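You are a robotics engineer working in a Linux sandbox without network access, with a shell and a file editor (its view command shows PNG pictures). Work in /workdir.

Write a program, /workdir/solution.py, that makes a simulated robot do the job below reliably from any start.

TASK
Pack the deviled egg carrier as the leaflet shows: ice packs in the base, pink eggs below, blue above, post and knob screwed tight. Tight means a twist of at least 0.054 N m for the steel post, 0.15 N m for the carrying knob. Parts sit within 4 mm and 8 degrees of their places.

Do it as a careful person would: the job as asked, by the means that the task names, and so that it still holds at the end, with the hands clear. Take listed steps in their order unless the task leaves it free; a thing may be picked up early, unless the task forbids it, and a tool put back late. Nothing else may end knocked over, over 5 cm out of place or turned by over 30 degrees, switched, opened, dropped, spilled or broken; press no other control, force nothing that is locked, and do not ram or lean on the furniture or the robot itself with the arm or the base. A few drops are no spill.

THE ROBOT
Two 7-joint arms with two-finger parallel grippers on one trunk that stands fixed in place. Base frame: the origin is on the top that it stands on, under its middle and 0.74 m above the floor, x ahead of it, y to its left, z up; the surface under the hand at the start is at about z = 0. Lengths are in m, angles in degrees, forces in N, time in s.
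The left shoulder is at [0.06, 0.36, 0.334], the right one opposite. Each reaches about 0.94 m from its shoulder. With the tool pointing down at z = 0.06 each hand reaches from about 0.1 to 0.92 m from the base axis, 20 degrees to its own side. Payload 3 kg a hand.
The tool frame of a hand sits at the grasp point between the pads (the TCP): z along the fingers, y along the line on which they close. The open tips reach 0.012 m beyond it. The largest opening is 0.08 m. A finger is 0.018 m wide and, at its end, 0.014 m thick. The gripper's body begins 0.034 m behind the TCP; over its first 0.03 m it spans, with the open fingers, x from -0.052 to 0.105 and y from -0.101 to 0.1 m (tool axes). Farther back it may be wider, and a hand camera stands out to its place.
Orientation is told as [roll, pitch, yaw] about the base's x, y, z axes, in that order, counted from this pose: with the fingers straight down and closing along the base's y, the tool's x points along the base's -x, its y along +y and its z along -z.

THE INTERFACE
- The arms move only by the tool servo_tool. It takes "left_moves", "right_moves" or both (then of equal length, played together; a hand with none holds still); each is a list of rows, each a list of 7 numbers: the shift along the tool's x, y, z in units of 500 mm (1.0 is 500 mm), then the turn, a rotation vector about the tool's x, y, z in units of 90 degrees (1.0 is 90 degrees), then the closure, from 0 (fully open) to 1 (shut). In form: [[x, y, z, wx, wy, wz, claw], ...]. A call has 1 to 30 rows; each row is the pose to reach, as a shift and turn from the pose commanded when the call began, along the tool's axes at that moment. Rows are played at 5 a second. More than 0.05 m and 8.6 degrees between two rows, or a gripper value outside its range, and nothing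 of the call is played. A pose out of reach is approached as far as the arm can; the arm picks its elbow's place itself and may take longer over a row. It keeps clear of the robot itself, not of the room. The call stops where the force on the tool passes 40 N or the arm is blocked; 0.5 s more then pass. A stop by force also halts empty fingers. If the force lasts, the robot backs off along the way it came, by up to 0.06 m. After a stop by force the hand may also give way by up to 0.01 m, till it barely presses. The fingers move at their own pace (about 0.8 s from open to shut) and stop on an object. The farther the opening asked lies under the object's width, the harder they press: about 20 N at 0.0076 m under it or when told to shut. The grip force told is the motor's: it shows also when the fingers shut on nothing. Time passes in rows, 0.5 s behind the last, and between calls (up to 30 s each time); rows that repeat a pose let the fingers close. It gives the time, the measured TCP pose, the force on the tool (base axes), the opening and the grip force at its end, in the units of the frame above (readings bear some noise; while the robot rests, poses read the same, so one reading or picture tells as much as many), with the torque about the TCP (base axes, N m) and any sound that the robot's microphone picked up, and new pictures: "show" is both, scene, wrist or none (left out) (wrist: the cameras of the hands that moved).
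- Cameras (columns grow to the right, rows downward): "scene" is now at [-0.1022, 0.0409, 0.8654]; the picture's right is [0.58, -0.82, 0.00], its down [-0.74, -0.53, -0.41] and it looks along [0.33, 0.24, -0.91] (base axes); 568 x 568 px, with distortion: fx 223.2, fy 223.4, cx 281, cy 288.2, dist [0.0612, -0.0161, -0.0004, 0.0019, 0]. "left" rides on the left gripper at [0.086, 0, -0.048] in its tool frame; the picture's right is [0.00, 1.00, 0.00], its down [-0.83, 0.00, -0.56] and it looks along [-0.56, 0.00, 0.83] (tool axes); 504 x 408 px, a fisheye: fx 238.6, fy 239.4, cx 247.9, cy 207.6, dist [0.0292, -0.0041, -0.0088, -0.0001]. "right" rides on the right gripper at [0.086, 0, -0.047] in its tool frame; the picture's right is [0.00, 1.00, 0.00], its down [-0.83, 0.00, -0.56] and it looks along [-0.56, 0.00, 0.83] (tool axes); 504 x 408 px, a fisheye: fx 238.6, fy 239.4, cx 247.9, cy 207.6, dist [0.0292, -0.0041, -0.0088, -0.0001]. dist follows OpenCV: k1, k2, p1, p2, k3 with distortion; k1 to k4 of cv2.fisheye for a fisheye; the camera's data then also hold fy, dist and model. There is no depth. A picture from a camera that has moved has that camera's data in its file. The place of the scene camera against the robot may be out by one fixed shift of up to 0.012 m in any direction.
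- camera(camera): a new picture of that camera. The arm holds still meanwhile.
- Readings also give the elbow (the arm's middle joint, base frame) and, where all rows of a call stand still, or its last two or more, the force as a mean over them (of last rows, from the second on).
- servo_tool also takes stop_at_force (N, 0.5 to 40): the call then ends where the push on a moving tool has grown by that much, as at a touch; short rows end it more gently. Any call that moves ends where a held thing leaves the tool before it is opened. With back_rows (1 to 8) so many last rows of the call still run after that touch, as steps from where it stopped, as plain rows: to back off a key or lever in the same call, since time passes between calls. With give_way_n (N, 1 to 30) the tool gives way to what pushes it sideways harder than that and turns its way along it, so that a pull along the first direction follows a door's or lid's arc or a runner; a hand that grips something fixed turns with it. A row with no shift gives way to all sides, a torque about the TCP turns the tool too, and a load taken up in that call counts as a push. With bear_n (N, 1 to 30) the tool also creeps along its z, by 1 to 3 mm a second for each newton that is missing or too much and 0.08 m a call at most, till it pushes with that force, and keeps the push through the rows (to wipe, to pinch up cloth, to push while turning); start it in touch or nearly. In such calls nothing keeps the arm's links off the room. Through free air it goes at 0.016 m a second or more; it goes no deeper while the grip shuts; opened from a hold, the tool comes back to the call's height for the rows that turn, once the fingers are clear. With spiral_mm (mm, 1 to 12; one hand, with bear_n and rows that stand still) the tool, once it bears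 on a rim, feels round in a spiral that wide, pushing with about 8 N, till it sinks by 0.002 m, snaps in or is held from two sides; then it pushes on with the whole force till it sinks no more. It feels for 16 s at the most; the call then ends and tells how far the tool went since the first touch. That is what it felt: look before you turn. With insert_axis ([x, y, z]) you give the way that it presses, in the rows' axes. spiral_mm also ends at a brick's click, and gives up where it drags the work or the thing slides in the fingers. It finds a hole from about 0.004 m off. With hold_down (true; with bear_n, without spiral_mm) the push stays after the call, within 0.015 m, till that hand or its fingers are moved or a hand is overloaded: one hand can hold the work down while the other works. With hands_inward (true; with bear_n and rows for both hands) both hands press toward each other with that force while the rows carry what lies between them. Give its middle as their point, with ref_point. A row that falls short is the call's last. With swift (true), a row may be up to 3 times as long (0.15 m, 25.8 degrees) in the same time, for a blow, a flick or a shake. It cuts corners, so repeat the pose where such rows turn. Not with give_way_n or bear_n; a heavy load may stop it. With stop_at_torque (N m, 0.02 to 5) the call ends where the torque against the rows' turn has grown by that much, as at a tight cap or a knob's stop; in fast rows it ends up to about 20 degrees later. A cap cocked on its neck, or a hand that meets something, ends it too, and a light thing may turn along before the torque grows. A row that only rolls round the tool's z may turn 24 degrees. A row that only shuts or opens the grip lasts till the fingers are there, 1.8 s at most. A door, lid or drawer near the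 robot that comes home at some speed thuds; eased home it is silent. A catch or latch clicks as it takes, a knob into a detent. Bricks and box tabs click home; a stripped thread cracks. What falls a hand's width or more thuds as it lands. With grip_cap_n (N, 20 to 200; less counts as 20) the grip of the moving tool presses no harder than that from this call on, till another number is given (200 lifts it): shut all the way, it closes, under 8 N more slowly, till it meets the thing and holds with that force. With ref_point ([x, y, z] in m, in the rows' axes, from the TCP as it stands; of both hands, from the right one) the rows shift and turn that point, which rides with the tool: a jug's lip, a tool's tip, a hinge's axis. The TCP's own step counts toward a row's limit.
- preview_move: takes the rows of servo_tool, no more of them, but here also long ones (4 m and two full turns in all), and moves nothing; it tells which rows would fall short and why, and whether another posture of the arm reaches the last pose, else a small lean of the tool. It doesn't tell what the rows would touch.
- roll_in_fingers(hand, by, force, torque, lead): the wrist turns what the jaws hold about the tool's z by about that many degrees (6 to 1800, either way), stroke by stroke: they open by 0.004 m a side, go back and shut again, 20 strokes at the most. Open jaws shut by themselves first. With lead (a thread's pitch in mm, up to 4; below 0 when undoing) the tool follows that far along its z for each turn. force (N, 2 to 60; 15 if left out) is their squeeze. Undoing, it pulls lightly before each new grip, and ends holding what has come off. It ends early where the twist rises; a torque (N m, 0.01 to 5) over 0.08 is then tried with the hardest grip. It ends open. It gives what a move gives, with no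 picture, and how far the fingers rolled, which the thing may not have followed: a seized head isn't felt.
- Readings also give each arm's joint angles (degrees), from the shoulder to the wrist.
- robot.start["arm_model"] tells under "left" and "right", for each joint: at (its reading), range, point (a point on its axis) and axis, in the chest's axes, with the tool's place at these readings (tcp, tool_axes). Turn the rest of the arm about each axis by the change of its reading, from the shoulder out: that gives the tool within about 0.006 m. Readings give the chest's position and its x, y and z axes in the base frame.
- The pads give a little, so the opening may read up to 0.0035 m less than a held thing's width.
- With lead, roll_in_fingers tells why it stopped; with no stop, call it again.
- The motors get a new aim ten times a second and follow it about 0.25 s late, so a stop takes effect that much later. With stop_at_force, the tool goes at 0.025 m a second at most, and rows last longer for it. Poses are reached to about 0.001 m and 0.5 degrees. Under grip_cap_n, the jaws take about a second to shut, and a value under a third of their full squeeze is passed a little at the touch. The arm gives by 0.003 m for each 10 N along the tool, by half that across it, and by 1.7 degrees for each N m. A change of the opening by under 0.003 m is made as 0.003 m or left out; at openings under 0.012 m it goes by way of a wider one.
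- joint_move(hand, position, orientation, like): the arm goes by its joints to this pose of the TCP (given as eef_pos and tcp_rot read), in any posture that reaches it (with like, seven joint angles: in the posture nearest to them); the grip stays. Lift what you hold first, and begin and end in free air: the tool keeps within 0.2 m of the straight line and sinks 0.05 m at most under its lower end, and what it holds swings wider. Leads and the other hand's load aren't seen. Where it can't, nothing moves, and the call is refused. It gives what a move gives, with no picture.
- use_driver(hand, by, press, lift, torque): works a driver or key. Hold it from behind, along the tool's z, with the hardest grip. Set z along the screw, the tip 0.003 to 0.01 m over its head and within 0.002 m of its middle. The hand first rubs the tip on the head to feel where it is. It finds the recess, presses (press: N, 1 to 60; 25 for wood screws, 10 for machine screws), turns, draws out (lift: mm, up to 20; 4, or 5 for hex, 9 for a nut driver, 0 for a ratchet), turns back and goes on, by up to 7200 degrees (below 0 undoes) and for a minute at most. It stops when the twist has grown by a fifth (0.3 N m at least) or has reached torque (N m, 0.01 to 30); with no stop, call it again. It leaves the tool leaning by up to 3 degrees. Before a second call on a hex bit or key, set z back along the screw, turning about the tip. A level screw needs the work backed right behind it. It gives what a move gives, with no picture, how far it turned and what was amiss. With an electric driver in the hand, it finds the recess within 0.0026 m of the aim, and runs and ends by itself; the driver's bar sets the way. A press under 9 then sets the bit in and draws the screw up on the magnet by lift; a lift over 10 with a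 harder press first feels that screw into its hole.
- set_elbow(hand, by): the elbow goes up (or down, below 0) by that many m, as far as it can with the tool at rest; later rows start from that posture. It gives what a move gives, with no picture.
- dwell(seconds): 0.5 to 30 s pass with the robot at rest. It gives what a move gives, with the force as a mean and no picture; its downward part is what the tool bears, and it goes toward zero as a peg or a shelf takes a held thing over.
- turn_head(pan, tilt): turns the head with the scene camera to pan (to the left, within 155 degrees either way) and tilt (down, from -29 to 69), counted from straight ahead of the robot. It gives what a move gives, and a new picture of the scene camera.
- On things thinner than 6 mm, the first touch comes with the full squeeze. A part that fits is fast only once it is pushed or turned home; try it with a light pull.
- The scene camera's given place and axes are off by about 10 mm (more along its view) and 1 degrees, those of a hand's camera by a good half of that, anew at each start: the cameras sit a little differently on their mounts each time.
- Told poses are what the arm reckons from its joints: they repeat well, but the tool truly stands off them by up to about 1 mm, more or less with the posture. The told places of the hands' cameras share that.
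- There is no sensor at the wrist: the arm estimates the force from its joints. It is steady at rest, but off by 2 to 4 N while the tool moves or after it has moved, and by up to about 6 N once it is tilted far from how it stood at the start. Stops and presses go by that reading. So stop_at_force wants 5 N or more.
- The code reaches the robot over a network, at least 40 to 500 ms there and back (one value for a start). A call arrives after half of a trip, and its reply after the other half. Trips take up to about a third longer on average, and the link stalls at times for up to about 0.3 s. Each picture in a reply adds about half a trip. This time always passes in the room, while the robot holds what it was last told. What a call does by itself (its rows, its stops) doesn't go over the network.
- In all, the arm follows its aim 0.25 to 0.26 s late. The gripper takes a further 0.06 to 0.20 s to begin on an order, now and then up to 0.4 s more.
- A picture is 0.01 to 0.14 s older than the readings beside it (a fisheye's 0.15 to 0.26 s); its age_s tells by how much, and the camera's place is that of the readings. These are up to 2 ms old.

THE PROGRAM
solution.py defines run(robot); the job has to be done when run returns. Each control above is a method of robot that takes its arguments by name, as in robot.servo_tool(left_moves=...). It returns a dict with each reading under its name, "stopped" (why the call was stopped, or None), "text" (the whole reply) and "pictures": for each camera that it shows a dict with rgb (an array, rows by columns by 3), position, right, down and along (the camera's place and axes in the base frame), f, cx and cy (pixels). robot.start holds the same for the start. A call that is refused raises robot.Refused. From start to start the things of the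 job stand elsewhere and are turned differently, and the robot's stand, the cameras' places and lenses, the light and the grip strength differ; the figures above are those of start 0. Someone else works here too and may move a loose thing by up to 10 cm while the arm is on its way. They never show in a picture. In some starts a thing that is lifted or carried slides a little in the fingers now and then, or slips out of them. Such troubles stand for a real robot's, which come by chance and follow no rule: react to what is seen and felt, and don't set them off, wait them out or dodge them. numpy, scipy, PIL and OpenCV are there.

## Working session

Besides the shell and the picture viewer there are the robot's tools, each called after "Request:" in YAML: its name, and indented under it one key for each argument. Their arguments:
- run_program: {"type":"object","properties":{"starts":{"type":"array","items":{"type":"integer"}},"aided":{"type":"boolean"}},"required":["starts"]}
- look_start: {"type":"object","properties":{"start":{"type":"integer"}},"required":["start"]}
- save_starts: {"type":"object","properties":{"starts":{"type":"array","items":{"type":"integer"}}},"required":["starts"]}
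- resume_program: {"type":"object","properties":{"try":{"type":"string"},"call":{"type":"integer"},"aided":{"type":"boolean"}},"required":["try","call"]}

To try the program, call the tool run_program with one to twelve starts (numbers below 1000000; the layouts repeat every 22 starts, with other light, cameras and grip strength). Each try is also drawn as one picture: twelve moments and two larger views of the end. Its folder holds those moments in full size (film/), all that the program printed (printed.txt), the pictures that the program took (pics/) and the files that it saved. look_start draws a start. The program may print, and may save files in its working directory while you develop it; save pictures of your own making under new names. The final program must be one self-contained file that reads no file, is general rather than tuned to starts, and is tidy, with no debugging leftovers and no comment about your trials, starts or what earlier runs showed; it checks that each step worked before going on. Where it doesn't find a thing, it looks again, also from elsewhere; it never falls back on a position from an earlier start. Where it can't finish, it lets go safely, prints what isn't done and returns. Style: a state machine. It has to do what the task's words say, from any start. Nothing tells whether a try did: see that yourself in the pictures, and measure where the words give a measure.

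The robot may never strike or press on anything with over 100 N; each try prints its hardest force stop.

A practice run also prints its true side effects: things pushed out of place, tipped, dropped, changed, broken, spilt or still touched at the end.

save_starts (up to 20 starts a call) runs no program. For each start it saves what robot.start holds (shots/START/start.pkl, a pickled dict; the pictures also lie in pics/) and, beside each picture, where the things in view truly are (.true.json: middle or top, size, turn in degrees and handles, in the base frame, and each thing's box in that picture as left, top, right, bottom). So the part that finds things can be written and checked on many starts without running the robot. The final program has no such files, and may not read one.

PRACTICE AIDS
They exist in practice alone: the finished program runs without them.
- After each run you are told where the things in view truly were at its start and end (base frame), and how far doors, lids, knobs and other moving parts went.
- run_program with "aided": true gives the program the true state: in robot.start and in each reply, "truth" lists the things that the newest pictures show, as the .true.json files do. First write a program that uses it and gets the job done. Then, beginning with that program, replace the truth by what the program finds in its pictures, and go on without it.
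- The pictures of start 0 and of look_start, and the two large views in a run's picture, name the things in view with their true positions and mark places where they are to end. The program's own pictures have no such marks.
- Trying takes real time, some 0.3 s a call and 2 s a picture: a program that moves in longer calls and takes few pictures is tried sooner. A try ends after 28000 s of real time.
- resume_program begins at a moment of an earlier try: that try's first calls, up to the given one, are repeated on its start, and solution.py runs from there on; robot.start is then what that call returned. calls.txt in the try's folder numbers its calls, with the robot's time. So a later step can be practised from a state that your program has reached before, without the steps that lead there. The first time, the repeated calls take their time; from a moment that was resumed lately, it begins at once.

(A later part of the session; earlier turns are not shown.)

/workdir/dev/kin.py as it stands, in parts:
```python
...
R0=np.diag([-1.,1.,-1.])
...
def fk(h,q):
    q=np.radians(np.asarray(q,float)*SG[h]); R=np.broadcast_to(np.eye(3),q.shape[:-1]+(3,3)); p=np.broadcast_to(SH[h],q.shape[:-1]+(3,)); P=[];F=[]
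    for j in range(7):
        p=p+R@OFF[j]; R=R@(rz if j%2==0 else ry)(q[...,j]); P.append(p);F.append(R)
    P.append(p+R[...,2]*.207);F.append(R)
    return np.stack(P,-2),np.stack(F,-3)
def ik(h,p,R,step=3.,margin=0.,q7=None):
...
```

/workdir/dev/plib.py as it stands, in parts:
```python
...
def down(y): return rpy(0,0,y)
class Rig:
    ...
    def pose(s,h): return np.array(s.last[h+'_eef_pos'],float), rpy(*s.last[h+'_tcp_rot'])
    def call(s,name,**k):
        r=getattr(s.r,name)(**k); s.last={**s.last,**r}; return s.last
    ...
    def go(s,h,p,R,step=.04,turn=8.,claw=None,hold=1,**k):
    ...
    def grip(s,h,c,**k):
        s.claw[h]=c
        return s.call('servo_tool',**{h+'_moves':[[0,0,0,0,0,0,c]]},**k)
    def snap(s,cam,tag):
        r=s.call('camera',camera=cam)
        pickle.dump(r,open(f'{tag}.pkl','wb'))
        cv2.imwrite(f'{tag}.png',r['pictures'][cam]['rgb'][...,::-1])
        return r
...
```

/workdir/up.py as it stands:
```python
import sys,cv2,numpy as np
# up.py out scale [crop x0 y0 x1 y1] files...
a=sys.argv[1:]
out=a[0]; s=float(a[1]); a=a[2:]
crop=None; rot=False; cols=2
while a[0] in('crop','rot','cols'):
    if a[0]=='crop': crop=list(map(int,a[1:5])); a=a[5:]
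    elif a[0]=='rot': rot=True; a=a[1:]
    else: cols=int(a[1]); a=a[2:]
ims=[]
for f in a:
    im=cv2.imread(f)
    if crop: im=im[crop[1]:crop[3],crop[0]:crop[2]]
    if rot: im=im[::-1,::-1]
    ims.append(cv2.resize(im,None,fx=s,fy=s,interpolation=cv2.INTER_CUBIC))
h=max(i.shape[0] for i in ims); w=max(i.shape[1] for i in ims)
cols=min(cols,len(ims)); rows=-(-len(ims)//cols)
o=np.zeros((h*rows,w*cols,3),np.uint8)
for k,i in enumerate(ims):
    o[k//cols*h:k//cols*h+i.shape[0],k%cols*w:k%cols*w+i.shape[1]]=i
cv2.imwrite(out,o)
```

View /workdir/v/a.png

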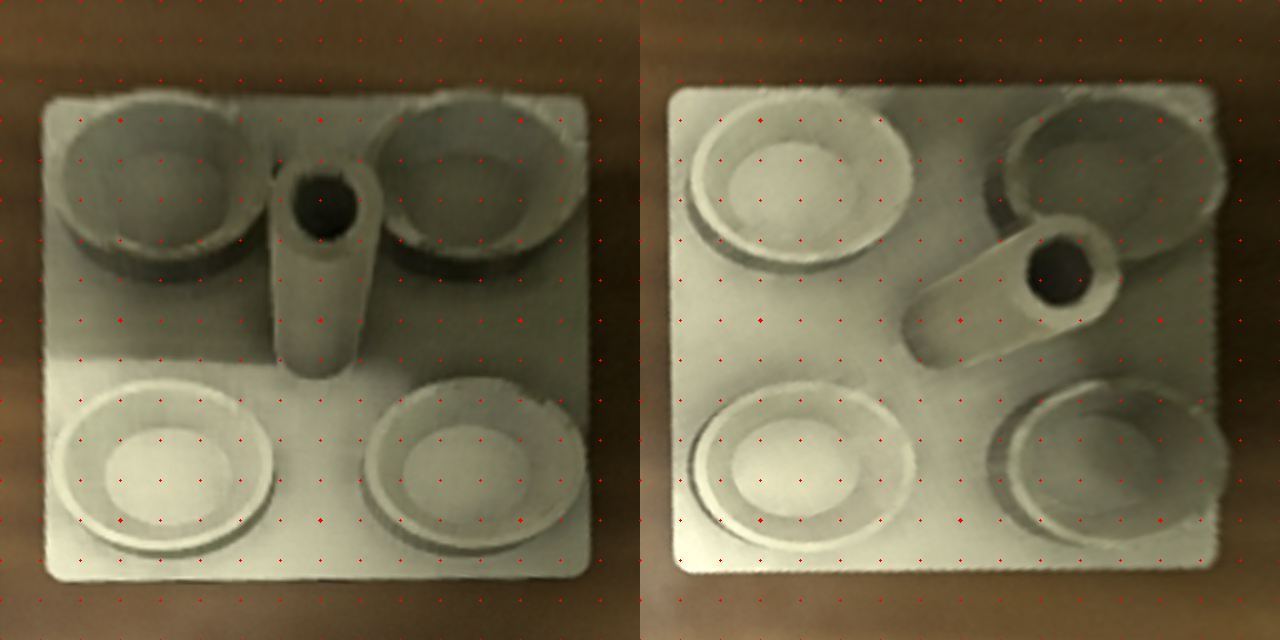

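View /workdir/v/b.png

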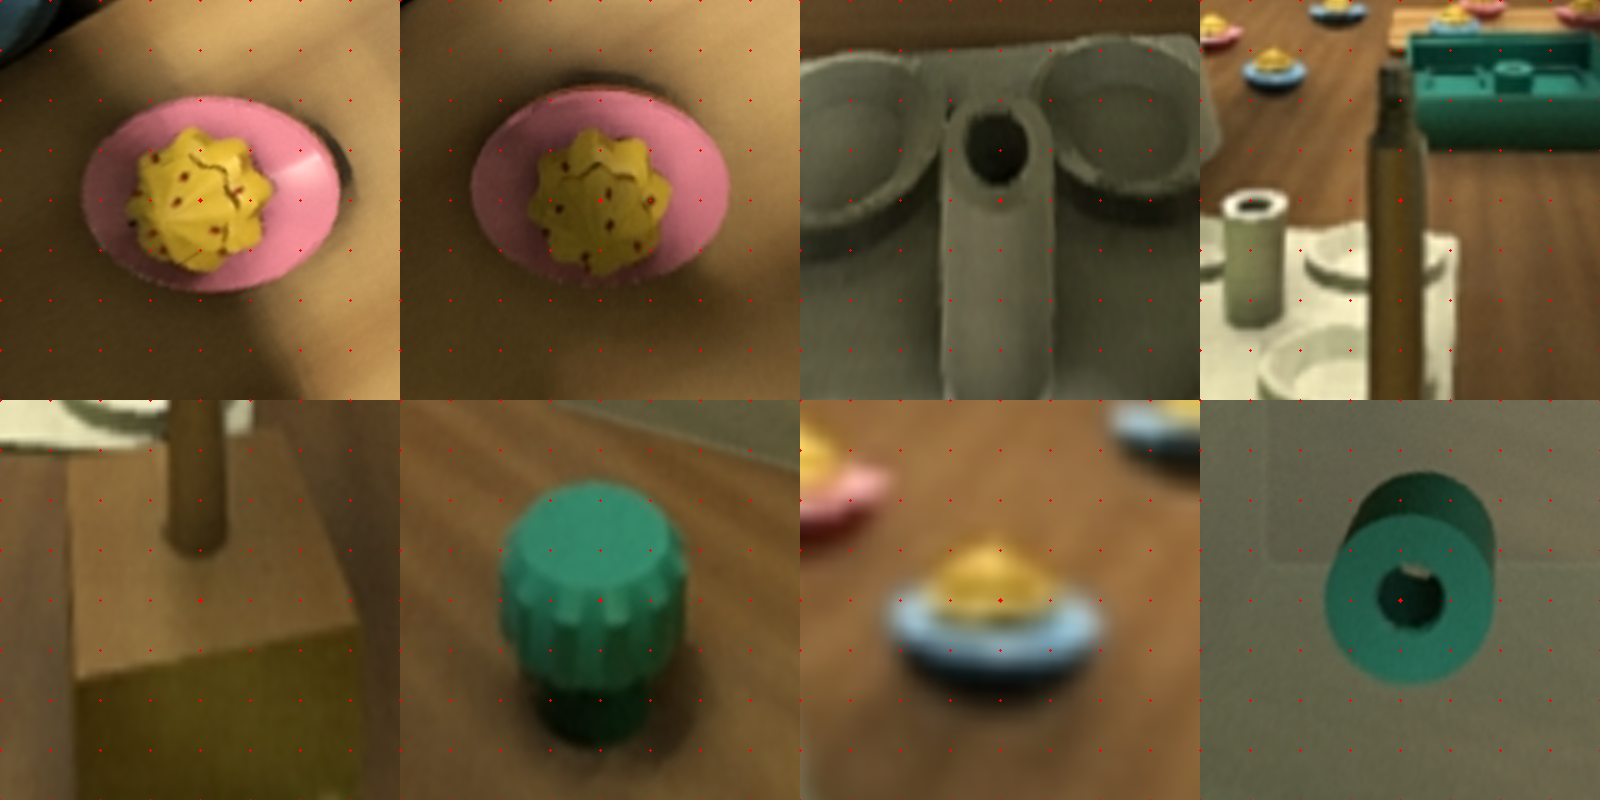

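```bash
cd /workdir; cat >> dev/plib.py <<'E'
def st(g,h,tag=''):
    l=g.last; print(tag,l['time'],l[h+'_eef_pos'],l[h+'_tcp_rot'],'F',l[h+'_ft_force'],'M',l[h+'_moment'],'w',l[h+'_gripper_width'],l[h+'_grip_force'],'|',l['stopped'],'|',[x for x in l['text'].split('\n') if not x.startswith(('left_','right_','chest','head','time','left joints','right joints','taken'))])
def tr(r,name):
    for t in r['truth']:
        if name in t['name']: print('   T',t['name'],t['centre'],t['yaw'],t['tilt'],t['foot_top_z'])
def W(w): return 1-w/.08
def off(c,yaw,x,y):
    a=np.radians(yaw); return np.array([c[0]+x*np.cos(a)-y*np.sin(a),c[1]+x*np.sin(a)+y*np.cos(a)])
E
cat > dev/p3.py <<'E'
def run(robot):
    g=Rig(robot)
    g.go('right',[.40,-.05,.33],down(0))
    g.go('left',[.40,.25,.25],down(-90))
    g.go('right',[.40,.13,.25],down(90)@Rot.from_euler('y',-50,degrees=True).as_matrix())
    g.snap('right','finger')
    g.go('right',[.40,-.05,.3],down(0))
    g.go('left',[.36,.5,.3],down(0))
    h='right'
    B=(.297,.145)
    for k,(c,y,by) in enumerate([((.407,.127),-86,-.035),((.476,.16),-97,.035)]):
        p=off(c,y,.022,0); R=down(y)
        g.go(h,[*p,.1],R,claw=W(.05))
        g.go(h,[*p,.024],R,step=.02); st(g,h,'at')
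        g.grip(h,1); st(g,h,'grip')
        g.go(h,[*p,.08],R); st(g,h,'lift')
        tr(g.snap(h,f'ice{k}a'),'ice')
        q=off(B,-90,.022,by); R=down(-90)
        g.go(h,[*q,.08],R); g.go(h,[*q,.052],R,step=.01);st(g,h,'over')
        g.go(h,[*q,.024],R,step=.002,stop_at_force=5);st(g,h,'down')
        r=g.snap(h,f'ice{k}b'); tr(r,'ice'); tr(r,'base')
        g.grip(h,W(.034)); st(g,h,'open')
        g.go(h,[*q,.12],R,step=.01);st(g,h,'up')
        r=g.snap(h,f'ice{k}c'); tr(r,'ice'); tr(r,'base')
E
cat dev/plib.py dev/p3.py > solution.py
```

```text
(no output)
```

Request:
run_program:
  starts: [18]
  aided: true

```text
start 18: the program ran to its end; ended at 54 s after 30 calls; force stops 1, the hardest at 40 N; side effects: none; picture: runs/007_start18/film.png
truly, at the start (base frame, m): carrier base middle [0.297, 0.145, 0.017], turned -90.0 degrees; ice pack middle [0.407, 0.127, 0.01], turned -86.0 degrees; ice pack middle [0.476, 0.16, 0.01], turned -97.0 degrees; egg tray middle [0.287, -0.019, 0.021], turned -91.0 degrees; pink deviled egg middle [0.414, 0.466, 0.016], turned 43.0 degrees; pink deviled egg middle [0.322, 0.285, 0.026], turned -107.0 degrees; pink deviled egg middle [0.202, 0.267, 0.026], turned -174.0 degrees; pink deviled egg middle [0.23, 0.478, 0.016], turned -80.0 degrees; egg tray middle [0.435, -0.035, 0.021], turned -90.0 degrees; blue deviled egg middle [0.156, 0.115, 0.016], turned -62.0 degrees; blue deviled egg middle [0.299, 0.36, 0.026], turned -102.0 degrees; blue deviled egg middle [0.529, 0.466, 0.016], turned 138.0 degrees; blue deviled egg middle [0.15, 0.199, 0.016], turned -3.0 degrees; clear cover middle [0.503, -0.257, 0.054], turned 87.0 degrees; steel post middle [0.195, -0.267, 0.066], turned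 -83.0 degrees; carrying knob middle [0.325, -0.229, 0.017], turned 109.0 degrees
truly, at the end (base frame, m): carrier base middle [0.303, 0.146, 0.017], turned -93.0 degrees; ice pack middle [0.269, 0.148, 0.016], turned -93.0 degrees; ice pack middle [0.476, 0.16, 0.01], turned -97.0 degrees; egg tray middle [0.287, -0.019, 0.021], turned -91.0 degrees; pink deviled egg middle [0.414, 0.466, 0.016], turned 43.0 degrees; pink deviled egg middle [0.322, 0.285, 0.026], turned -107.0 degrees; pink deviled egg middle [0.202, 0.267, 0.026], turned -174.0 degrees; pink deviled egg middle [0.23, 0.478, 0.016], turned -80.0 degrees; egg tray middle [0.435, -0.035, 0.021], turned -90.0 degrees; blue deviled egg middle [0.156, 0.115, 0.016], turned -62.0 degrees; blue deviled egg middle [0.299, 0.36, 0.026], turned -102.0 degrees; blue deviled egg middle [0.529, 0.466, 0.016], turned 138.0 degrees; blue deviled egg middle [0.15, 0.199, 0.016], turned -3.0 degrees; clear cover middle [0.503, -0.257, 0.054], turned 87.0 degrees; carrying knob middle [0.325, -0.229, 0.017], turned 109.0 degrees; serving board middle [0.33, 0.322, 0.005], turned -93.0 degrees
1] w 0.0342 0.2 | None | ["right hand out of reach, approached as far as the arm can: row 7 (row 7: the arm would meet the robot's body; short by 0.005 m and 0.0 degrees)"]
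   T ice pack [0.259, 0.145, 0.019] -91.0 12 [0.006, 0.032]
   T ice pack [0.476, 0.16, 0.01] -97.0 0 [0.0, 0.02]
   T carrier base [0.293, 0.144, 0.017] -91.0 0 [0.0, 0.034]
STOP stopped in row 4 (right hand): the force on the tool passed its limit at 40 N (the readings are from after the stop); the commanded pose is now the measured one
short right [np.float64(0.47331887444508675), np.float64(0.1381639846638909), 0.024] [0.00058113 0.00083602 0.0284    ]
at 35.0 [0.4739, 0.139, 0.0524] [0.4, 0.0, -97.2] F [2.1, 0.8, 0.7] M [-0.09, 0.24, 0.07] w 0.0503 0.1 | stopped in row 4 (right hand): the force on the tool passed its limit at 40 N (the readings are from after the stop); the commanded pose is now the measured one | ['stops so far: 1, the hardest at 40 N', 'stopped in row 4 (right hand): the force on the tool passed its limit at 40 N (the readings are from after the stop); the commanded pose is now the measured one']
grip 36.5 [0.474, 0.1388, 0.0522] [0.3, -0.1, -97.2] F [1.9, 0.6, 0.5] M [-0.06, 0.21, 0.09] w 0.0 32.8 | None | ['stops so far: 1, the hardest at 40 N']
lift 37.5 [0.4729, 0.1375, 0.0801] [0.3, 0.0, -97.2] F [1.1, -0.5, -1.0] M [0.0, 0.18, -0.04] w 0.0 32.7 | None | ['stops so far: 1, the hardest at 40 N']
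   T ice pack [0.259, 0.145, 0.019] -91.0 12 [0.006, 0.032]
   T ice pack [0.476, 0.16, 0.01] -97.0 0 [0.0, 0.02]
over 40.9 [0.3319, 0.1226, 0.0522] [-0.3, 0.2, -89.9] F [1.0, 0.4, 0.2] M [-0.06, 0.13, 0.01] w 0.0 32.3 | None | ['stops so far: 1, the hardest at 40 N']
down 44.8 [0.3322, 0.1236, 0.0244] [0.3, 0.3, -90.0] F [1.8, 1.3, 0.3] M [-0.22, 0.23, -0.07] w 0.0 32.5 | None | ['stops so far: 1, the hardest at 40 N']
   T ice pack [0.259, 0.145, 0.019] -91.0 12 [0.006, 0.032]
   T ice pack [0.476, 0.16, 0.01] -97.0 0 [0.0, 0.02]
   T carrier base [0.293, 0.144, 0.017] -91.0 0 [0.0, 0.034]
open 50.7 [0.3324, 0.124, 0.0259] [0.7, 0.0, -89.8] F [0.6, 1.0, 2.9] M [-0.26, 0.07, -0.02] w 0.0295 0.0 | None | ['stops so far: 1, the hardest at 40 N']
up 53.5 [0.3329, 0.1223, 0.1185] [-0.4, 0.0, -90.0] F [1.7, 0.6, -1.0] M [-0.07, 0.3, -0.03] w 0.034 0.1 | None | ['stops so far: 1, the hardest at 40 N']
   T ice pack [0.269, 0.148, 0.016] -93.0 0 [0.006, 0.026]
   T ice pack [0.476, 0.16, 0.01] -97.0 0 [0.0, 0.02]
   T carrier base [0.303, 0.146, 0.017] -93.0 0 [0.0, 0.034]
```

```bash
cd /workdir; R=runs/007_start18; head -14 $R/printed.txt | cut -c1-260; python3 up.py v/a.png 1.5 rot cols 2 $R/finger.png $R/ice0a.png $R/ice0b.png $R/ice1a.png
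```

```text
at 20.4 [0.4089, 0.1051, 0.0236] [-0.1, 0.1, -86.0] F [0.1, 1.1, 0.2] M [-0.24, 0.08, 0.07] w 0.0499 0.0 | None | []
grip 21.7 [0.4088, 0.1052, 0.0236] [0.0, 0.1, -86.0] F [0.1, 1.2, 0.2] M [-0.23, 0.08, 0.05] w 0.0293 42.0 | None | []
lift 22.9 [0.4082, 0.1046, 0.0804] [-0.1, 0.0, -86.0] F [1.2, 0.1, -0.9] M [-0.05, 0.16, -0.1] w 0.0293 41.5 | None | []
   T ice pack [0.407, 0.127, 0.067] -86.0 0 [0.056, 0.077]
   T ice pack [0.476, 0.16, 0.01] -97.0 0 [0.0, 0.02]
over 26.2 [0.2618, 0.1233, 0.0516] [0.0, 0.2, -89.8] F [1.2, -0.2, -0.5] M [0.01, 0.26, 0.07] w 0.0293 42.6 | None | []
STOP stopped in row 5 (right hand): the force on the tool changed by as much as was asked; the commanded pose now lies on the row's line, as far along as the tool got
short right [np.float64(0.262), np.float64(0.123), 0.024] [-0.0002  0.0001  0.022 ]
down 27.9 [0.2618, 0.1231, 0.046] [0.0, 0.1, -89.8] F [0.2, 0.4, -0.6] M [-0.13, 0.13, -0.07] w 0.0293 41.9 | stopped in row 5 (right hand): the force on the tool changed by as much as was asked; the commanded pose now lies on the row's line, as far along as t
   T ice pack [0.262, 0.146, 0.032] -90.0 0 [0.022, 0.043]
   T ice pack [0.476, 0.16, 0.01] -97.0 0 [0.0, 0.02]
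   T carrier base [0.297, 0.145, 0.017] -90.0 0 [0.0, 0.034]
open 29.3 [0.2618, 0.1231, 0.046] [0.0, 0.1, -89.8] F [0.3, 0.6, -0.3] M [-0.14, 0.12, -0.01] w 0.0342 0.0 | None | []
short right [np.float64(0.262), np.float64(0.123), 0.12] [ 0.     -0.0003 -0.0134]
```

View /workdir/v/a.png

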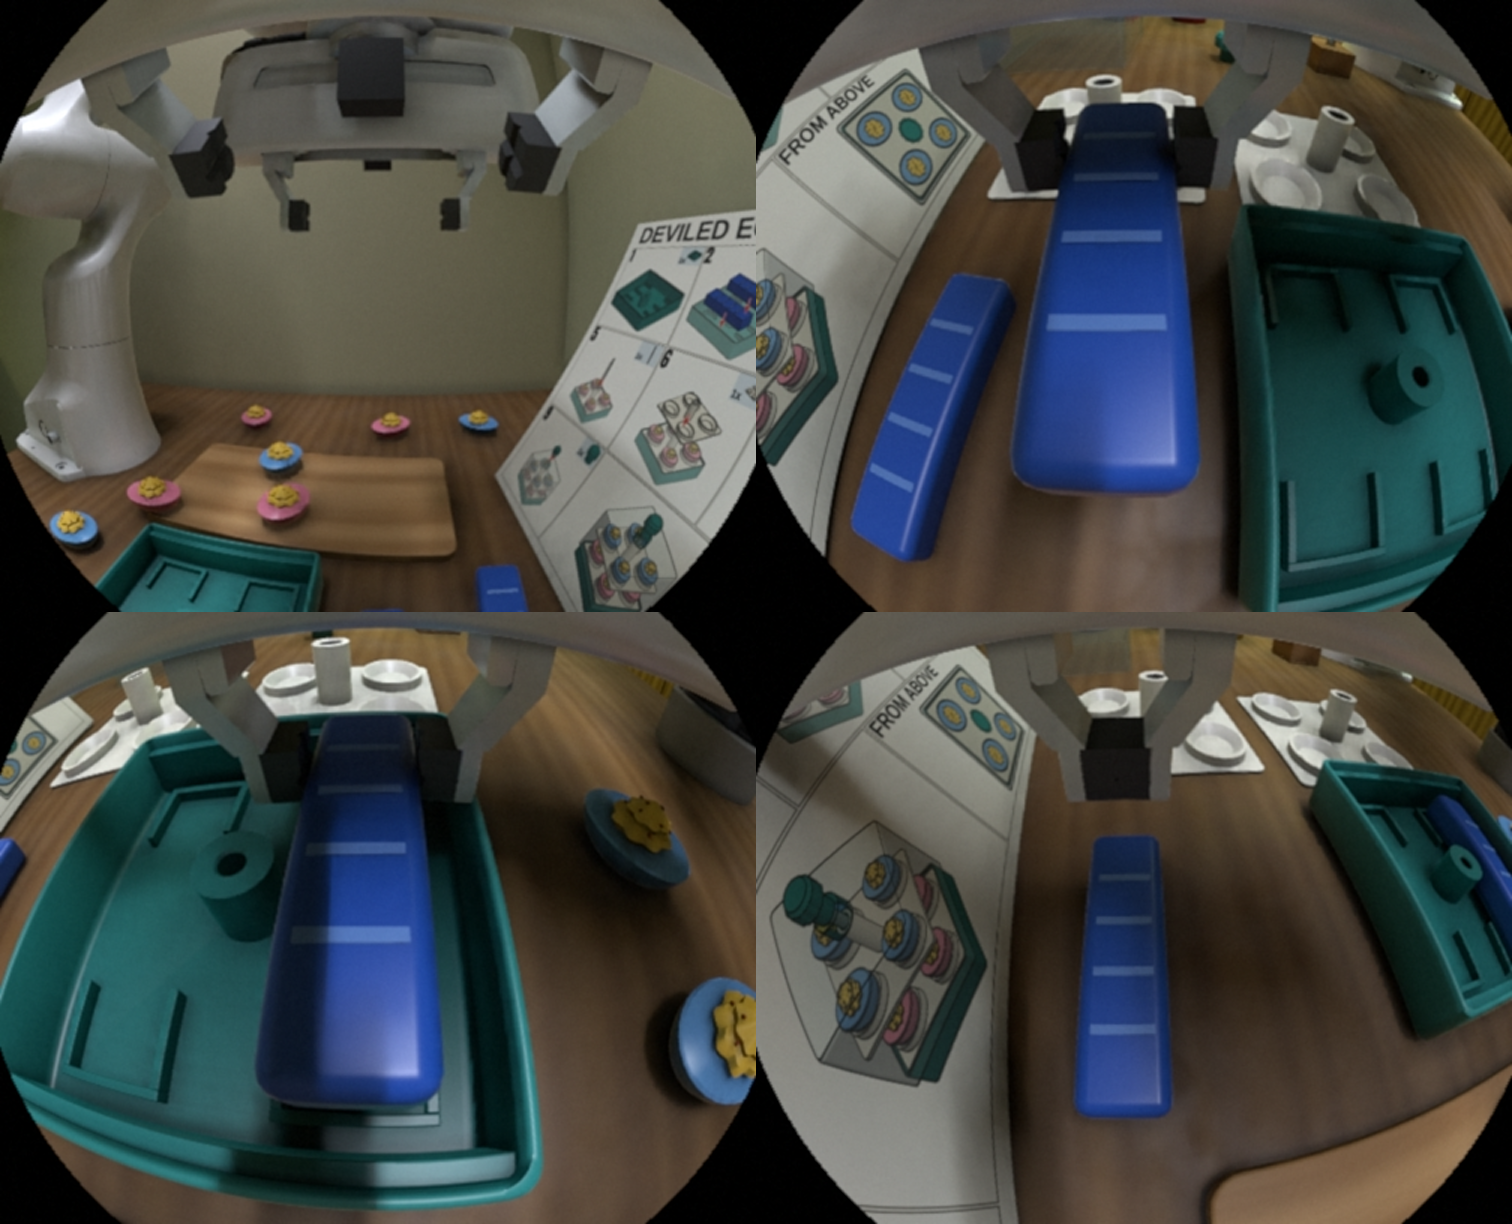

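View /workdir/runs/007_start18/film.png

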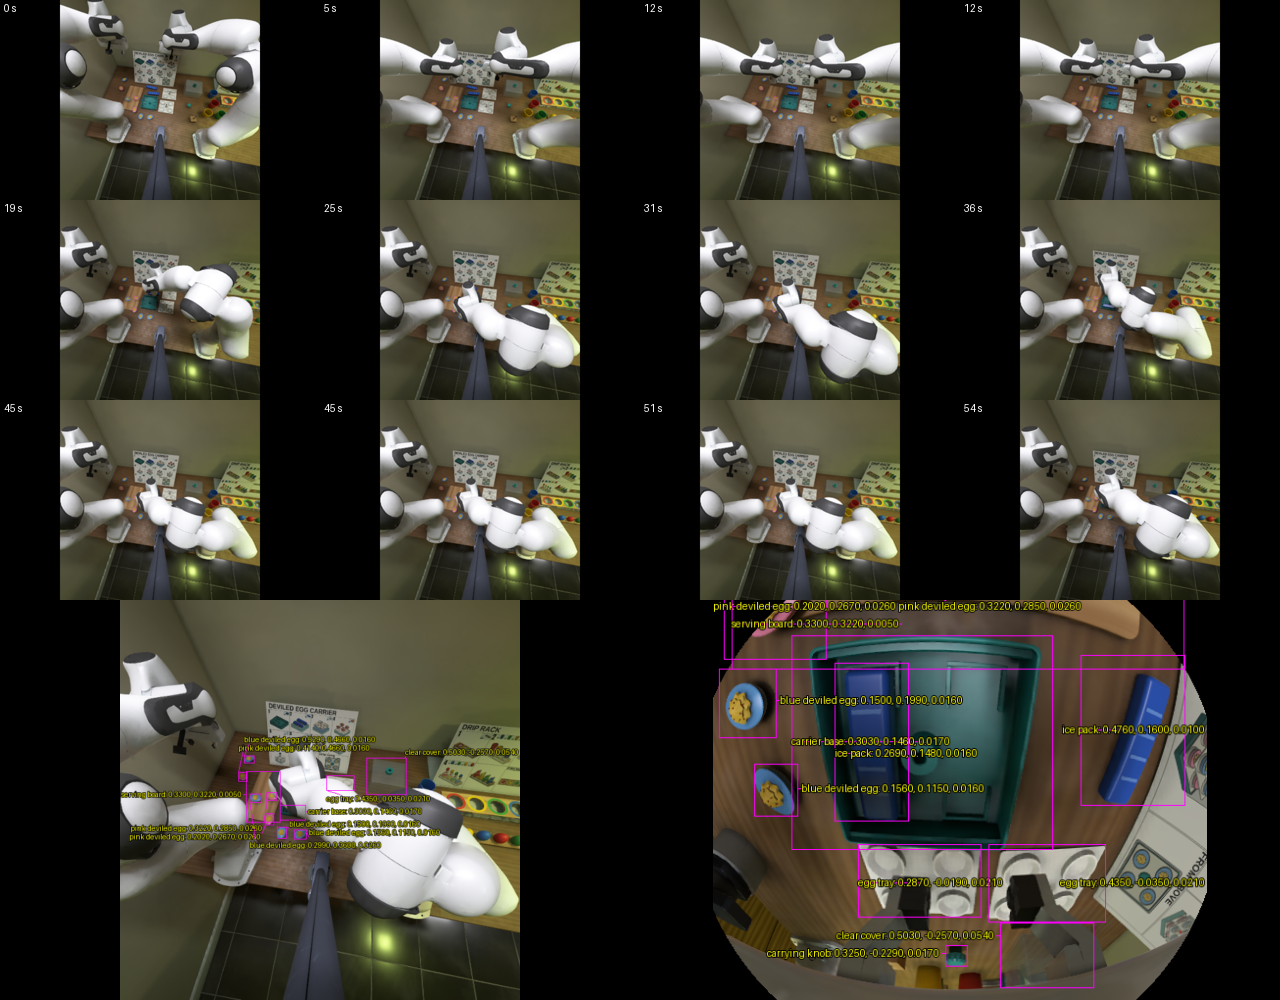

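```bash
cd /workdir; sed -n '/^SH=/,/^if __name__/p' dev/kin.py | grep -v __name__ > dev/kin_part.py; cat >> dev/plib.py <<'E'
def torpy(R): return [float(x) for x in Rot.from_matrix(R@R0).as_euler('xyz',degrees=True)]
def jm(g,h,q,like=True):
    P,F=fk(h,q); t=time.time(); t0=g.last['time']
    try:
        g.call('joint_move',hand=h,position=[float(x) for x in P[-1]],orientation=torpy(F[-1]),like=[float(x) for x in q])
        l=g.last
        print('jm',np.round(q,1),'->',l[h+'_joint angles'],'err',np.round(g.pose(h)[0]-P[-1],4),'dt',round(l['time']-t0,1),'real',round(time.time()-t,1),l['stopped'],[x for x in l['text'].split('\n') if not x.startswith(('left_','right_','chest','head','time','left joints','right joints','taken'))])
        return True
    except g.r.Refused as e:
        print('jm REFUSED',np.round(q,1),e); return False
def near(h,p,R,q0,margin=2):
    Q=ik(h,np.array(p,float),R,1,margin); return Q[np.argmin(((Q-np.array(q0))**2).sum(1))]
def prev(g,h,way):
    p0,Ra=g.pose(h)
    rows=[[float(x) for x in list(Ra.T@(np.array(q)-p0)/.5)+list(Rot.from_matrix(Ra.T@Q).as_rotvec()/(np.pi/2))+[g.claw[h]]] for q,Q in way]
    r=g.r.preview_move(**{h+'_moves':rows}); print('  preview:',r['text']); return r
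E
cat > dev/p4.py <<'E'
def run(robot):
    g=Rig(robot); h='left'
    N=[0,-20,0,140,0,60,0]
    jm(g,'right',near('right',[.42,-.3,.35],down(0),N))
    jm(g,h,near(h,[.40,.43,.25],down(90),[0,-20,0,140,0,60,-90]))
    jm(g,h,near(h,[.40,.43,.25],down(-90),[0,-20,0,140,0,60,90]))
    jm(g,h,near(h,[.40,.43,.25],down(180),[0,-20,0,140,0,60,-180]))
    jm(g,h,near(h,[.40,.43,.25],down(0),N))
    # flipped posture over the base
    jm(g,h,near(h,[.301,.43,.09],down(0),[-18,20,11,152,145,-15,-150]))
    prev(g,h,[([.301,.43,.03],down(0))])
    g.go(h,[.301,.43,.03],down(0),step=.01,claw=W(.045)); st(g,h,'down'); print(g.last['left_joint angles'])
    g.grip(h,1); st(g,h,'grip')
    g.go(h,[.301,.43,.09],down(0),step=.01); st(g,h,'up'); print(g.last['left_joint angles'])
    r=g.snap(h,'held'); tr(r,'base')
    jm(g,h,near(h,[.34,.30,.25],down(0),N))
    r=g.snap(h,'held2'); tr(r,'base')
    jm(g,h,near(h,[.33,.40,.12],down(0),N))
    g.go(h,[.31,.37,.12],down(0))
    g.go(h,[.31,.37,.031],down(0),step=.01); st(g,h,'down')
    g.grip(h,W(.05))
    g.go(h,[.35,.37,.2],down(0))
    r=g.snap(h,'put'); tr(r,'base')
E
python3 - <<'E'
s=open('/workdir/dev/p4.py').read()
# the free spot: keep clear of both trays by first lifting the near ice pack out of the way is not needed, set the base down further left-front instead
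s=s.replace("g.go(h,[.31,.37,.12],down(0))","g.go(h,[.33,.78,.15],down(0))").replace("jm(g,h,near(h,[.33,.40,.12],down(0),N))","jm(g,h,near(h,[.36,.1,.3],down(0),[50,-20,0,140,0,60,50]))")
s=s.replace("    g.go(h,[.33,.78,.15],down(0))\n","    jm(g,h,near(h,[.43,.77,.15],down(0),[-45,0,0,130,0,50,-45]))\n").replace("[.31,.37,.031]","[.45,.77,.042]").replace("[.35,.37,.2]","[.42,.75,.2]")
open('/workdir/dev/p4.py','w').write(s)
E
cat dev/plib.py dev/kin_part.py dev/p4.py > solution.py
```

```text
(no output)
```

Request:
run_program:
  starts: [0]
  aided: true

```text
start 0: the program ran to its end; ended at 39 s after 20 calls; force stops 0; side effects: none; picture: runs/008_start0/film.png
truly, at the start (base frame, m): carrier base middle [0.301, 0.43, 0.017], turned -89.0 degrees; ice pack middle [0.414, 0.416, 0.01], turned -83.0 degrees; ice pack middle [0.47, 0.419, 0.01], turned -90.0 degrees; egg tray middle [0.183, 0.202, 0.021], turned -4.0 degrees; pink deviled egg middle [0.382, 0.609, 0.026], turned 149.0 degrees; pink deviled egg middle [0.311, 0.766, 0.016], turned -42.0 degrees; pink deviled egg middle [0.298, 0.646, 0.026], turned 96.0 degrees; egg tray middle [0.424, 0.264, 0.021], turned -88.0 degrees; blue deviled egg middle [0.27, 0.562, 0.026], turned 85.0 degrees; blue deviled egg middle [0.144, 0.465, 0.016], turned -64.0 degrees; blue deviled egg middle [0.168, 0.662, 0.016], turned -176.0 degrees; blue deviled egg middle [0.42, 0.535, 0.016], turned 173.0 degrees; clear cover middle [0.545, 0.069, 0.054], turned 107.0 degrees; steel post middle [0.238, 0.073, 0.066], turned -78.0 degrees; carrying knob middle [0.389, 0.041, 0.017], turned 161.0 degrees; blue dye cup middle [0.472, -0.143, 0.038], turned -90.0 degrees
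truly, at the end (base frame, m): carrier base middle [0.388, 0.649, 0.045], turned -75.0 degrees; ice pack middle [0.414, 0.416, 0.01], turned -83.0 degrees; ice pack middle [0.47, 0.419, 0.01], turned -90.0 degrees; egg tray middle [0.183, 0.202, 0.021], turned -4.0 degrees; pink deviled egg middle [0.311, 0.766, 0.016], turned -42.0 degrees; pink deviled egg middle [0.298, 0.646, 0.026], turned 96.0 degrees; egg tray middle [0.424, 0.264, 0.021], turned -88.0 degrees; blue deviled egg middle [0.27, 0.562, 0.026], turned 85.0 degrees; blue deviled egg middle [0.42, 0.535, 0.016], turned 173.0 degrees; clear cover middle [0.545, 0.069, 0.054], turned 107.0 degrees; steel post middle [0.238, 0.073, 0.066], turned -78.0 degrees; carrying knob middle [0.389, 0.041, 0.017], turned 161.0 degrees; serving board middle [0.352, 0.63, 0.005], turned -90.0 degrees; leaflet middle [0.629, 0.443, 0.133], turned -91.0 degrees; leaflet middle [0.616, -0.405, 0.133], turned -90.0 degrees; drip rack middle [0.417, -0.405, 0.025], turned -90.0 degrees
jm [  4.3 -33.7   4.6 148.4   2.8  65.3   7. ] -> [4.2, -34.0, 4.8, 148.6, 2.8, 65.0, 7.0] err [-0.0002 -0.0002 -0.0001] dt 2.7 real 2.5 None []
jm [-41.  -33.5  31.2 160.1  21.4  51.4  62. ] -> [-39.3, -33.0, 29.4, 160.2, 20.1, 51.0, 63.1] err [-0.      0.0001  0.    ] dt 2.7 real 1.9 None []
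jm [ 31.9 -39.8 -45.6 159.  -33.4  56.2 -76. ] -> [31.4, -39.7, -45.1, 159.2, -33.2, 55.8, -76.1] err [-0.     -0.0002  0.0002] dt 4.1 real 5.0 None []
jm [  -4.8  -29.6   -7.3  160.9   -4.8   48.6 -188. ] -> [-2.8, -29.8, -9.6, 160.9, -6.2, 48.4, -187.2] err [0.0002 0.0005 0.0002] dt 3.5 real 2.5 None []
jm [ -4.8 -29.6  -7.3 160.9  -4.8  48.6  -8. ] -> [-5.2, -29.5, -6.9, 160.9, -4.6, 48.6, -8.1] err [-0.0001  0.0003 -0.0002] dt 5.0 real 4.4 None []
jm [ -44.9   10.9   34.2  152.   161.8  -19.9 -174. ] -> [-47.1, 11.2, 37.5, 152.2, 159.2, -20.1, -170.3] err [ 0.     -0.0004  0.0001] dt 5.0 real 4.4 None []
  preview: every row is in reach
down 25.4 [0.301, 0.43, 0.03] [0.0, 0.2, -0.2] F [0.2, -0.1, 0.3] M [0.09, 0.02, 0.11] w 0.045 0.0 | None | []
[-23.7, 20.3, 18.1, 152.5, 142.9, -10.3, -150.2]
grip 26.6 [0.3009, 0.4301, 0.0301] [-0.3, -0.1, -0.2] F [0.4, -1.4, 0.1] M [0.2, 0.0, 0.12] w 0.0238 19.4 | None | []
up 28.7 [0.3011, 0.4303, 0.0898] [-0.1, -0.1, 0.0] F [-0.1, 0.7, -2.9] M [-0.14, 0.11, 0.06] w 0.0238 20.1 | None | []
[-52.4, 11.8, 43.2, 152.6, 156.2, -20.2, -167.3]
   T carrier base [0.302, 0.43, 0.077] -89.0 0 [0.059, 0.094]
jm REFUSED [  6.7 -44.    6.3 170.3   5.4  53.7   8. ] it found no way there; nothing moved
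   T carrier base [0.302, 0.43, 0.077] -89.0 0 [0.059, 0.094]
jm REFUSED [ 46.3 -24.3  -5.2 148.6  -2.6  55.6  43. ] it found no way there; nothing moved
jm REFUSED [-4.770e+01  1.620e+01 -2.000e-01  1.268e+02  1.000e-01  3.690e+01
 -4.800e+01] it found no way there; nothing moved
short left [0.45, 0.77, 0.042] [-0.0559 -0.1263  0.0169]
down 36.0 [0.3941, 0.6437, 0.0589] [0.0, 0.0, 0.0] F [-0.5, -0.4, 3.1] M [-0.32, -0.23, 0.16] w 0.0238 20.3 | None | ['left hand out of reach, approached as far as the arm can: row 5 (row 5: joint 5, 6 at its end (1 is at the shoulder); short by 0.011 m and 0.0 degrees)']
short left [0.42, 0.75, 0.2] [-0.0259 -0.1045 -0.1383]
   T carrier base [0.388, 0.649, 0.045] -75.0 18 [0.003, 0.087]
```

```bash
cd /workdir; cat $(ls -d runs/* | tail -1)/printed.txt | cut -c1-330
```

```text
jm [  4.3 -33.7   4.6 148.4   2.8  65.3   7. ] -> [4.2, -34.0, 4.8, 148.6, 2.8, 65.0, 7.0] err [-0.0002 -0.0002 -0.0001] dt 2.7 real 2.5 None []
jm [-41.  -33.5  31.2 160.1  21.4  51.4  62. ] -> [-39.3, -33.0, 29.4, 160.2, 20.1, 51.0, 63.1] err [-0.      0.0001  0.    ] dt 2.7 real 1.9 None []
jm [ 31.9 -39.8 -45.6 159.  -33.4  56.2 -76. ] -> [31.4, -39.7, -45.1, 159.2, -33.2, 55.8, -76.1] err [-0.     -0.0002  0.0002] dt 4.1 real 5.0 None []
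jm [  -4.8  -29.6   -7.3  160.9   -4.8   48.6 -188. ] -> [-2.8, -29.8, -9.6, 160.9, -6.2, 48.4, -187.2] err [0.0002 0.0005 0.0002] dt 3.5 real 2.5 None []
jm [ -4.8 -29.6  -7.3 160.9  -4.8  48.6  -8. ] -> [-5.2, -29.5, -6.9, 160.9, -4.6, 48.6, -8.1] err [-0.0001  0.0003 -0.0002] dt 5.0 real 4.4 None []
jm [ -44.9   10.9   34.2  152.   161.8  -19.9 -174. ] -> [-47.1, 11.2, 37.5, 152.2, 159.2, -20.1, -170.3] err [ 0.     -0.0004  0.0001] dt 5.0 real 4.4 None []
  preview: every row is in reach
down 25.4 [0.301, 0.43, 0.03] [0.0, 0.2, -0.2] F [0.2, -0.1, 0.3] M [0.09, 0.02, 0.11] w 0.045 0.0 | None | []
[-23.7, 20.3, 18.1, 152.5, 142.9, -10.3, -150.2]
grip 26.6 [0.3009, 0.4301, 0.0301] [-0.3, -0.1, -0.2] F [0.4, -1.4, 0.1] M [0.2, 0.0, 0.12] w 0.0238 19.4 | None | []
up 28.7 [0.3011, 0.4303, 0.0898] [-0.1, -0.1, 0.0] F [-0.1, 0.7, -2.9] M [-0.14, 0.11, 0.06] w 0.0238 20.1 | None | []
[-52.4, 11.8, 43.2, 152.6, 156.2, -20.2, -167.3]
   T carrier base [0.302, 0.43, 0.077] -89.0 0 [0.059, 0.094]
jm REFUSED [  6.7 -44.    6.3 170.3   5.4  53.7   8. ] it found no way there; nothing moved
   T carrier base [0.302, 0.43, 0.077] -89.0 0 [0.059, 0.094]
jm REFUSED [ 46.3 -24.3  -5.2 148.6  -2.6  55.6  43. ] it found no way there; nothing moved
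jm REFUSED [-4.770e+01  1.620e+01 -2.000e-01  1.268e+02  1.000e-01  3.690e+01
 -4.800e+01] it found no way there; nothing moved
short left [0.45, 0.77, 0.042] [-0.0559 -0.1263  0.0169]
down 36.0 [0.3941, 0.6437, 0.0589] [0.0, 0.0, 0.0] F [-0.5, -0.4, 3.1] M [-0.32, -0.23, 0.16] w 0.0238 20.3 | None | ['left hand out of reach, approached as far as the arm can: row 5 (row 5: joint 5, 6 at its end (1 is at the shoulder); short by 0.011 m and 0.0 degrees)']
short left [0.42, 0.75, 0.2] [-0.0259 -0.1045 -0.1383]
   T carrier base [0.388, 0.649, 0.045] -75.0 18 [0.003, 0.087]
```

```bash
cd /workdir; cat >> dev/plib.py <<'E'
def plan(h,p,R,q7=None):
    Q=ik(h,np.array(p,float),R,.5,2); c=Q[:,2]**2+Q[:,4]**2; return Q[np.argmin(c)]
def Ry(a): return Rot.from_euler('y',a,degrees=True).as_matrix()
def Rx(a): return Rot.from_euler('x',a,degrees=True).as_matrix()
E
cat > dev/p5.py <<'E'
def run(robot):
    g=Rig(robot); h='left'
    jm(g,'right',plan('right',[.40,-.1,.30],down(90)@Ry(-56)))
    for y in (0,-90,90):
        jm(g,h,plan(h,[.40,.24,.27],down(y)))
        g.go('right',[.40,.05,.31],down(90)@Ry(-56))
        r=g.snap('right',f'hand{y}'); pickle.dump(g.pose(h),open(f'hand{y}_pose.pkl','wb'))
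        g.go('right',[.40,-.1,.30],down(90)@Ry(-56))
    jm(g,'right',plan('right',[.42,-.3,.35],down(0)))
    p=[.382,.609]; R=down(149-180)
    jm(g,h,plan(h,[*p,.1],R))
    g.go(h,[*p,.030],R,step=.015,claw=W(.06)); st(g,h,'down')
    g.grip(h,1,grip_cap_n=20); st(g,h,'grip')
    g.go(h,[*p,.07],R,step=.015); st(g,h,'up')
    r=g.snap(h,'held'); tr(r,'pink')
    jm(g,h,plan(h,[.40,.50,.07],down(0)))
    jm(g,h,plan(h,[.35,.1,.08],down(60)))
    jm(g,h,plan(h,[.40,.50,.15],down(-90)))
    jm(g,h,plan(h,[.40,.50,.15],down(0)@Ry(40)))
    jm(g,h,plan(h,[.40,.50,.15],down(0)))
    r=g.snap(h,'held2'); tr(r,'pink')
    jm(g,h,near(h,[.301,.43,.10],down(0),[-18,20,11,152,145,-15,-150]))
    jm(g,h,plan(h,[.40,.50,.15],down(0)))
    jm(g,h,plan(h,[.40,.50,.25],down(0)))
    r=g.snap(h,'held3'); tr(r,'pink')
    if jm(g,h,plan(h,[*p,.1],R)):
        g.go(h,[*p,.030],R,step=.015); g.grip(h,W(.055)); g.go(h,[*p,.12],R)
        r=g.snap(h,'put'); tr(r,'pink')
        jm(g,h,plan(h,[.45,.44,.2],down(0)))
        jm(g,h,plan(h,[.59,.44,.06],down(0)))
E
cat dev/plib.py dev/kin_part.py dev/p5.py > solution.py
```

```text
(no output)
```

Request:
run_program:
  starts: [0]
  aided: true

```text
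start 0: the program ran to its end; ended at 68 s after 36 calls; force stops 1, the hardest at 42 N; side effects: dc pink2 broken; carrier leaflet is still touched; picture: runs/009_start0/film.png
truly, at the start (base frame, m): carrier base middle [0.301, 0.43, 0.017], turned -89.0 degrees; ice pack middle [0.414, 0.416, 0.01], turned -83.0 degrees; ice pack middle [0.47, 0.419, 0.01], turned -90.0 degrees; egg tray middle [0.183, 0.202, 0.021], turned -4.0 degrees; pink deviled egg middle [0.382, 0.609, 0.026], turned 149.0 degrees; pink deviled egg middle [0.311, 0.766, 0.016], turned -42.0 degrees; pink deviled egg middle [0.298, 0.646, 0.026], turned 96.0 degrees; egg tray middle [0.424, 0.264, 0.021], turned -88.0 degrees; blue deviled egg middle [0.27, 0.562, 0.026], turned 85.0 degrees; blue deviled egg middle [0.144, 0.465, 0.016], turned -64.0 degrees; blue deviled egg middle [0.168, 0.662, 0.016], turned -176.0 degrees; blue deviled egg middle [0.42, 0.535, 0.016], turned 173.0 degrees; clear cover middle [0.545, 0.069, 0.054], turned 107.0 degrees; steel post middle [0.238, 0.073, 0.066], turned -78.0 degrees; carrying knob middle [0.389, 0.041, 0.017], turned 161.0 degrees; blue dye cup middle [0.472, -0.143, 0.038], turned -90.0 degrees
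truly, at the end (base frame, m): carrier base middle [0.301, 0.43, 0.017], turned -89.0 degrees; ice pack middle [0.414, 0.416, 0.01], turned -83.0 degrees; ice pack middle [0.47, 0.419, 0.01], turned -90.0 degrees; egg tray middle [0.183, 0.202, 0.021], turned -4.0 degrees; pink deviled egg middle [0.382, 0.609, 0.026], turned 149.0 degrees; pink deviled egg middle [0.311, 0.766, 0.016], turned -42.0 degrees; pink deviled egg middle [0.298, 0.646, 0.026], turned 96.0 degrees; egg tray middle [0.424, 0.264, 0.021], turned -88.0 degrees; blue deviled egg middle [0.27, 0.562, 0.026], turned 85.0 degrees; blue deviled egg middle [0.42, 0.535, 0.016], turned 173.0 degrees; clear cover middle [0.545, 0.069, 0.054], turned 107.0 degrees; steel post middle [0.238, 0.073, 0.066], turned -78.0 degrees; carrying knob middle [0.389, 0.041, 0.017], turned 161.0 degrees; leaflet middle [0.635, 0.443, 0.133], turned -90.0 degrees; serving board middle [0.352, 0.63, 0.005], turned -90.0 degrees; leaflet middle [0.616, -0.405, 0.133], turned -90.0 degrees
5.9 None []
jm [ -22.8   -9.5    0.5  162.     0.2   27.5 -112.5] -> [-18.3, -9.6, -4.4, 162.0, -1.9, 27.6, -110.7] err [-0.0002 -0.0005  0.    ] dt 5.8 real 7.5 None []
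jm [-14.1  10.1  -2.9 134.7 -10.8  74.1 -10.5] -> [-13.2, 10.0, -3.8, 135.0, -10.7, 73.8, -10.9] err [-0.0003 -0.0002 -0.0001] dt 3.4 real 5.3 None []
jm [-22.8  -9.5   0.5 162.    0.2  27.5 -22.5] -> [-21.7, -9.5, -0.7, 162.0, -0.4, 27.6, -22.0] err [ 0.     -0.0005  0.    ] dt 1.9 real 2.4 None []
   T pink deviled egg [0.076, 0.568, 0.016] 59.0 0 [0.0, 0.031]
   T pink deviled egg [0.401, 0.5, 0.145] 180.0 0 [0.13, 0.161]
   T pink deviled egg [0.311, 0.766, 0.016] -42.0 0 [0.0, 0.031]
   T pink deviled egg [0.298, 0.646, 0.026] 96.0 0 [0.01, 0.041]
jm REFUSED [ -53.3    9.8   42.7  152.1  161.8  -21.6 -174. ] it found no way there; nothing moved
jm [-22.8  -9.5   0.5 162.    0.2  27.5 -22.5] -> [-21.7, -9.5, -0.7, 161.9, -0.5, 27.7, -22.0] err [ 0.0002 -0.0006 -0.0001] dt 1.3 real 1.5 None []
jm [-22.6 -25.1   0.3 157.5   0.2  47.6 -22.5] -> [-21.4, -25.0, -1.0, 157.5, -0.7, 47.7, -21.8] err [-0.0003 -0.0003 -0.0005] dt 1.3 real 1.8 None []
   T pink deviled egg [0.076, 0.568, 0.016] 59.0 0 [0.0, 0.031]
   T pink deviled egg [0.401, 0.5, 0.246] 180.0 0 [0.23, 0.261]
   T pink deviled egg [0.311, 0.766, 0.016] -42.0 0 [0.0, 0.031]
   T pink deviled egg [0.298, 0.646, 0.026] 96.0 0 [0.01, 0.041]
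jm [-38.8   5.4   1.1 154.9  -0.3  19.7 -68.5] -> [-34.5, 5.5, -3.0, 155.0, 0.3, 19.3, -69.0] err [ 0.0002 -0.0002 -0.0008] dt 2.2 real 2.4 None []
   T pink deviled egg [0.076, 0.568, 0.016] 59.0 0 [0.0, 0.031]
   T pink deviled egg [0.382, 0.609, 0.026] 149.0 0 [0.01, 0.041]
   T pink deviled egg [0.311, 0.766, 0.016] -42.0 0 [0.0, 0.031]
   T pink deviled egg [0.298, 0.646, 0.026] 96.0 0 [0.01, 0.041]
jm [-1.130e+01 -1.290e+01 -3.000e-01  1.552e+02 -1.000e-01  3.770e+01
 -1.150e+01] -> [-11.4, -12.9, -0.2, 155.2, -0.3, 37.7, -11.4] err [0.0006 0.0002 0.0003] dt 2.4 real 1.8 None []
jm [-8.700e+00  2.610e+01  1.000e-01  1.293e+02 -1.000e-01  2.460e+01
 -8.500e+00] -> [-9.9, 17.8, 0.6, 134.8, -0.3, 26.7, -9.2] err [-0.0207  0.0034  0.0415] dt 1.9 real 2.5 stopped (left hand): the force on the tool passed its limit at 42 N (the readings are from after the stop); the commanded pose is now the measured one ['stops so far: 1, the hardest at 42 N', 'stopped (left hand): the force on the tool passed its limit at 42 N (the readings are from after the stop); the commanded pose is now the measured one']
```

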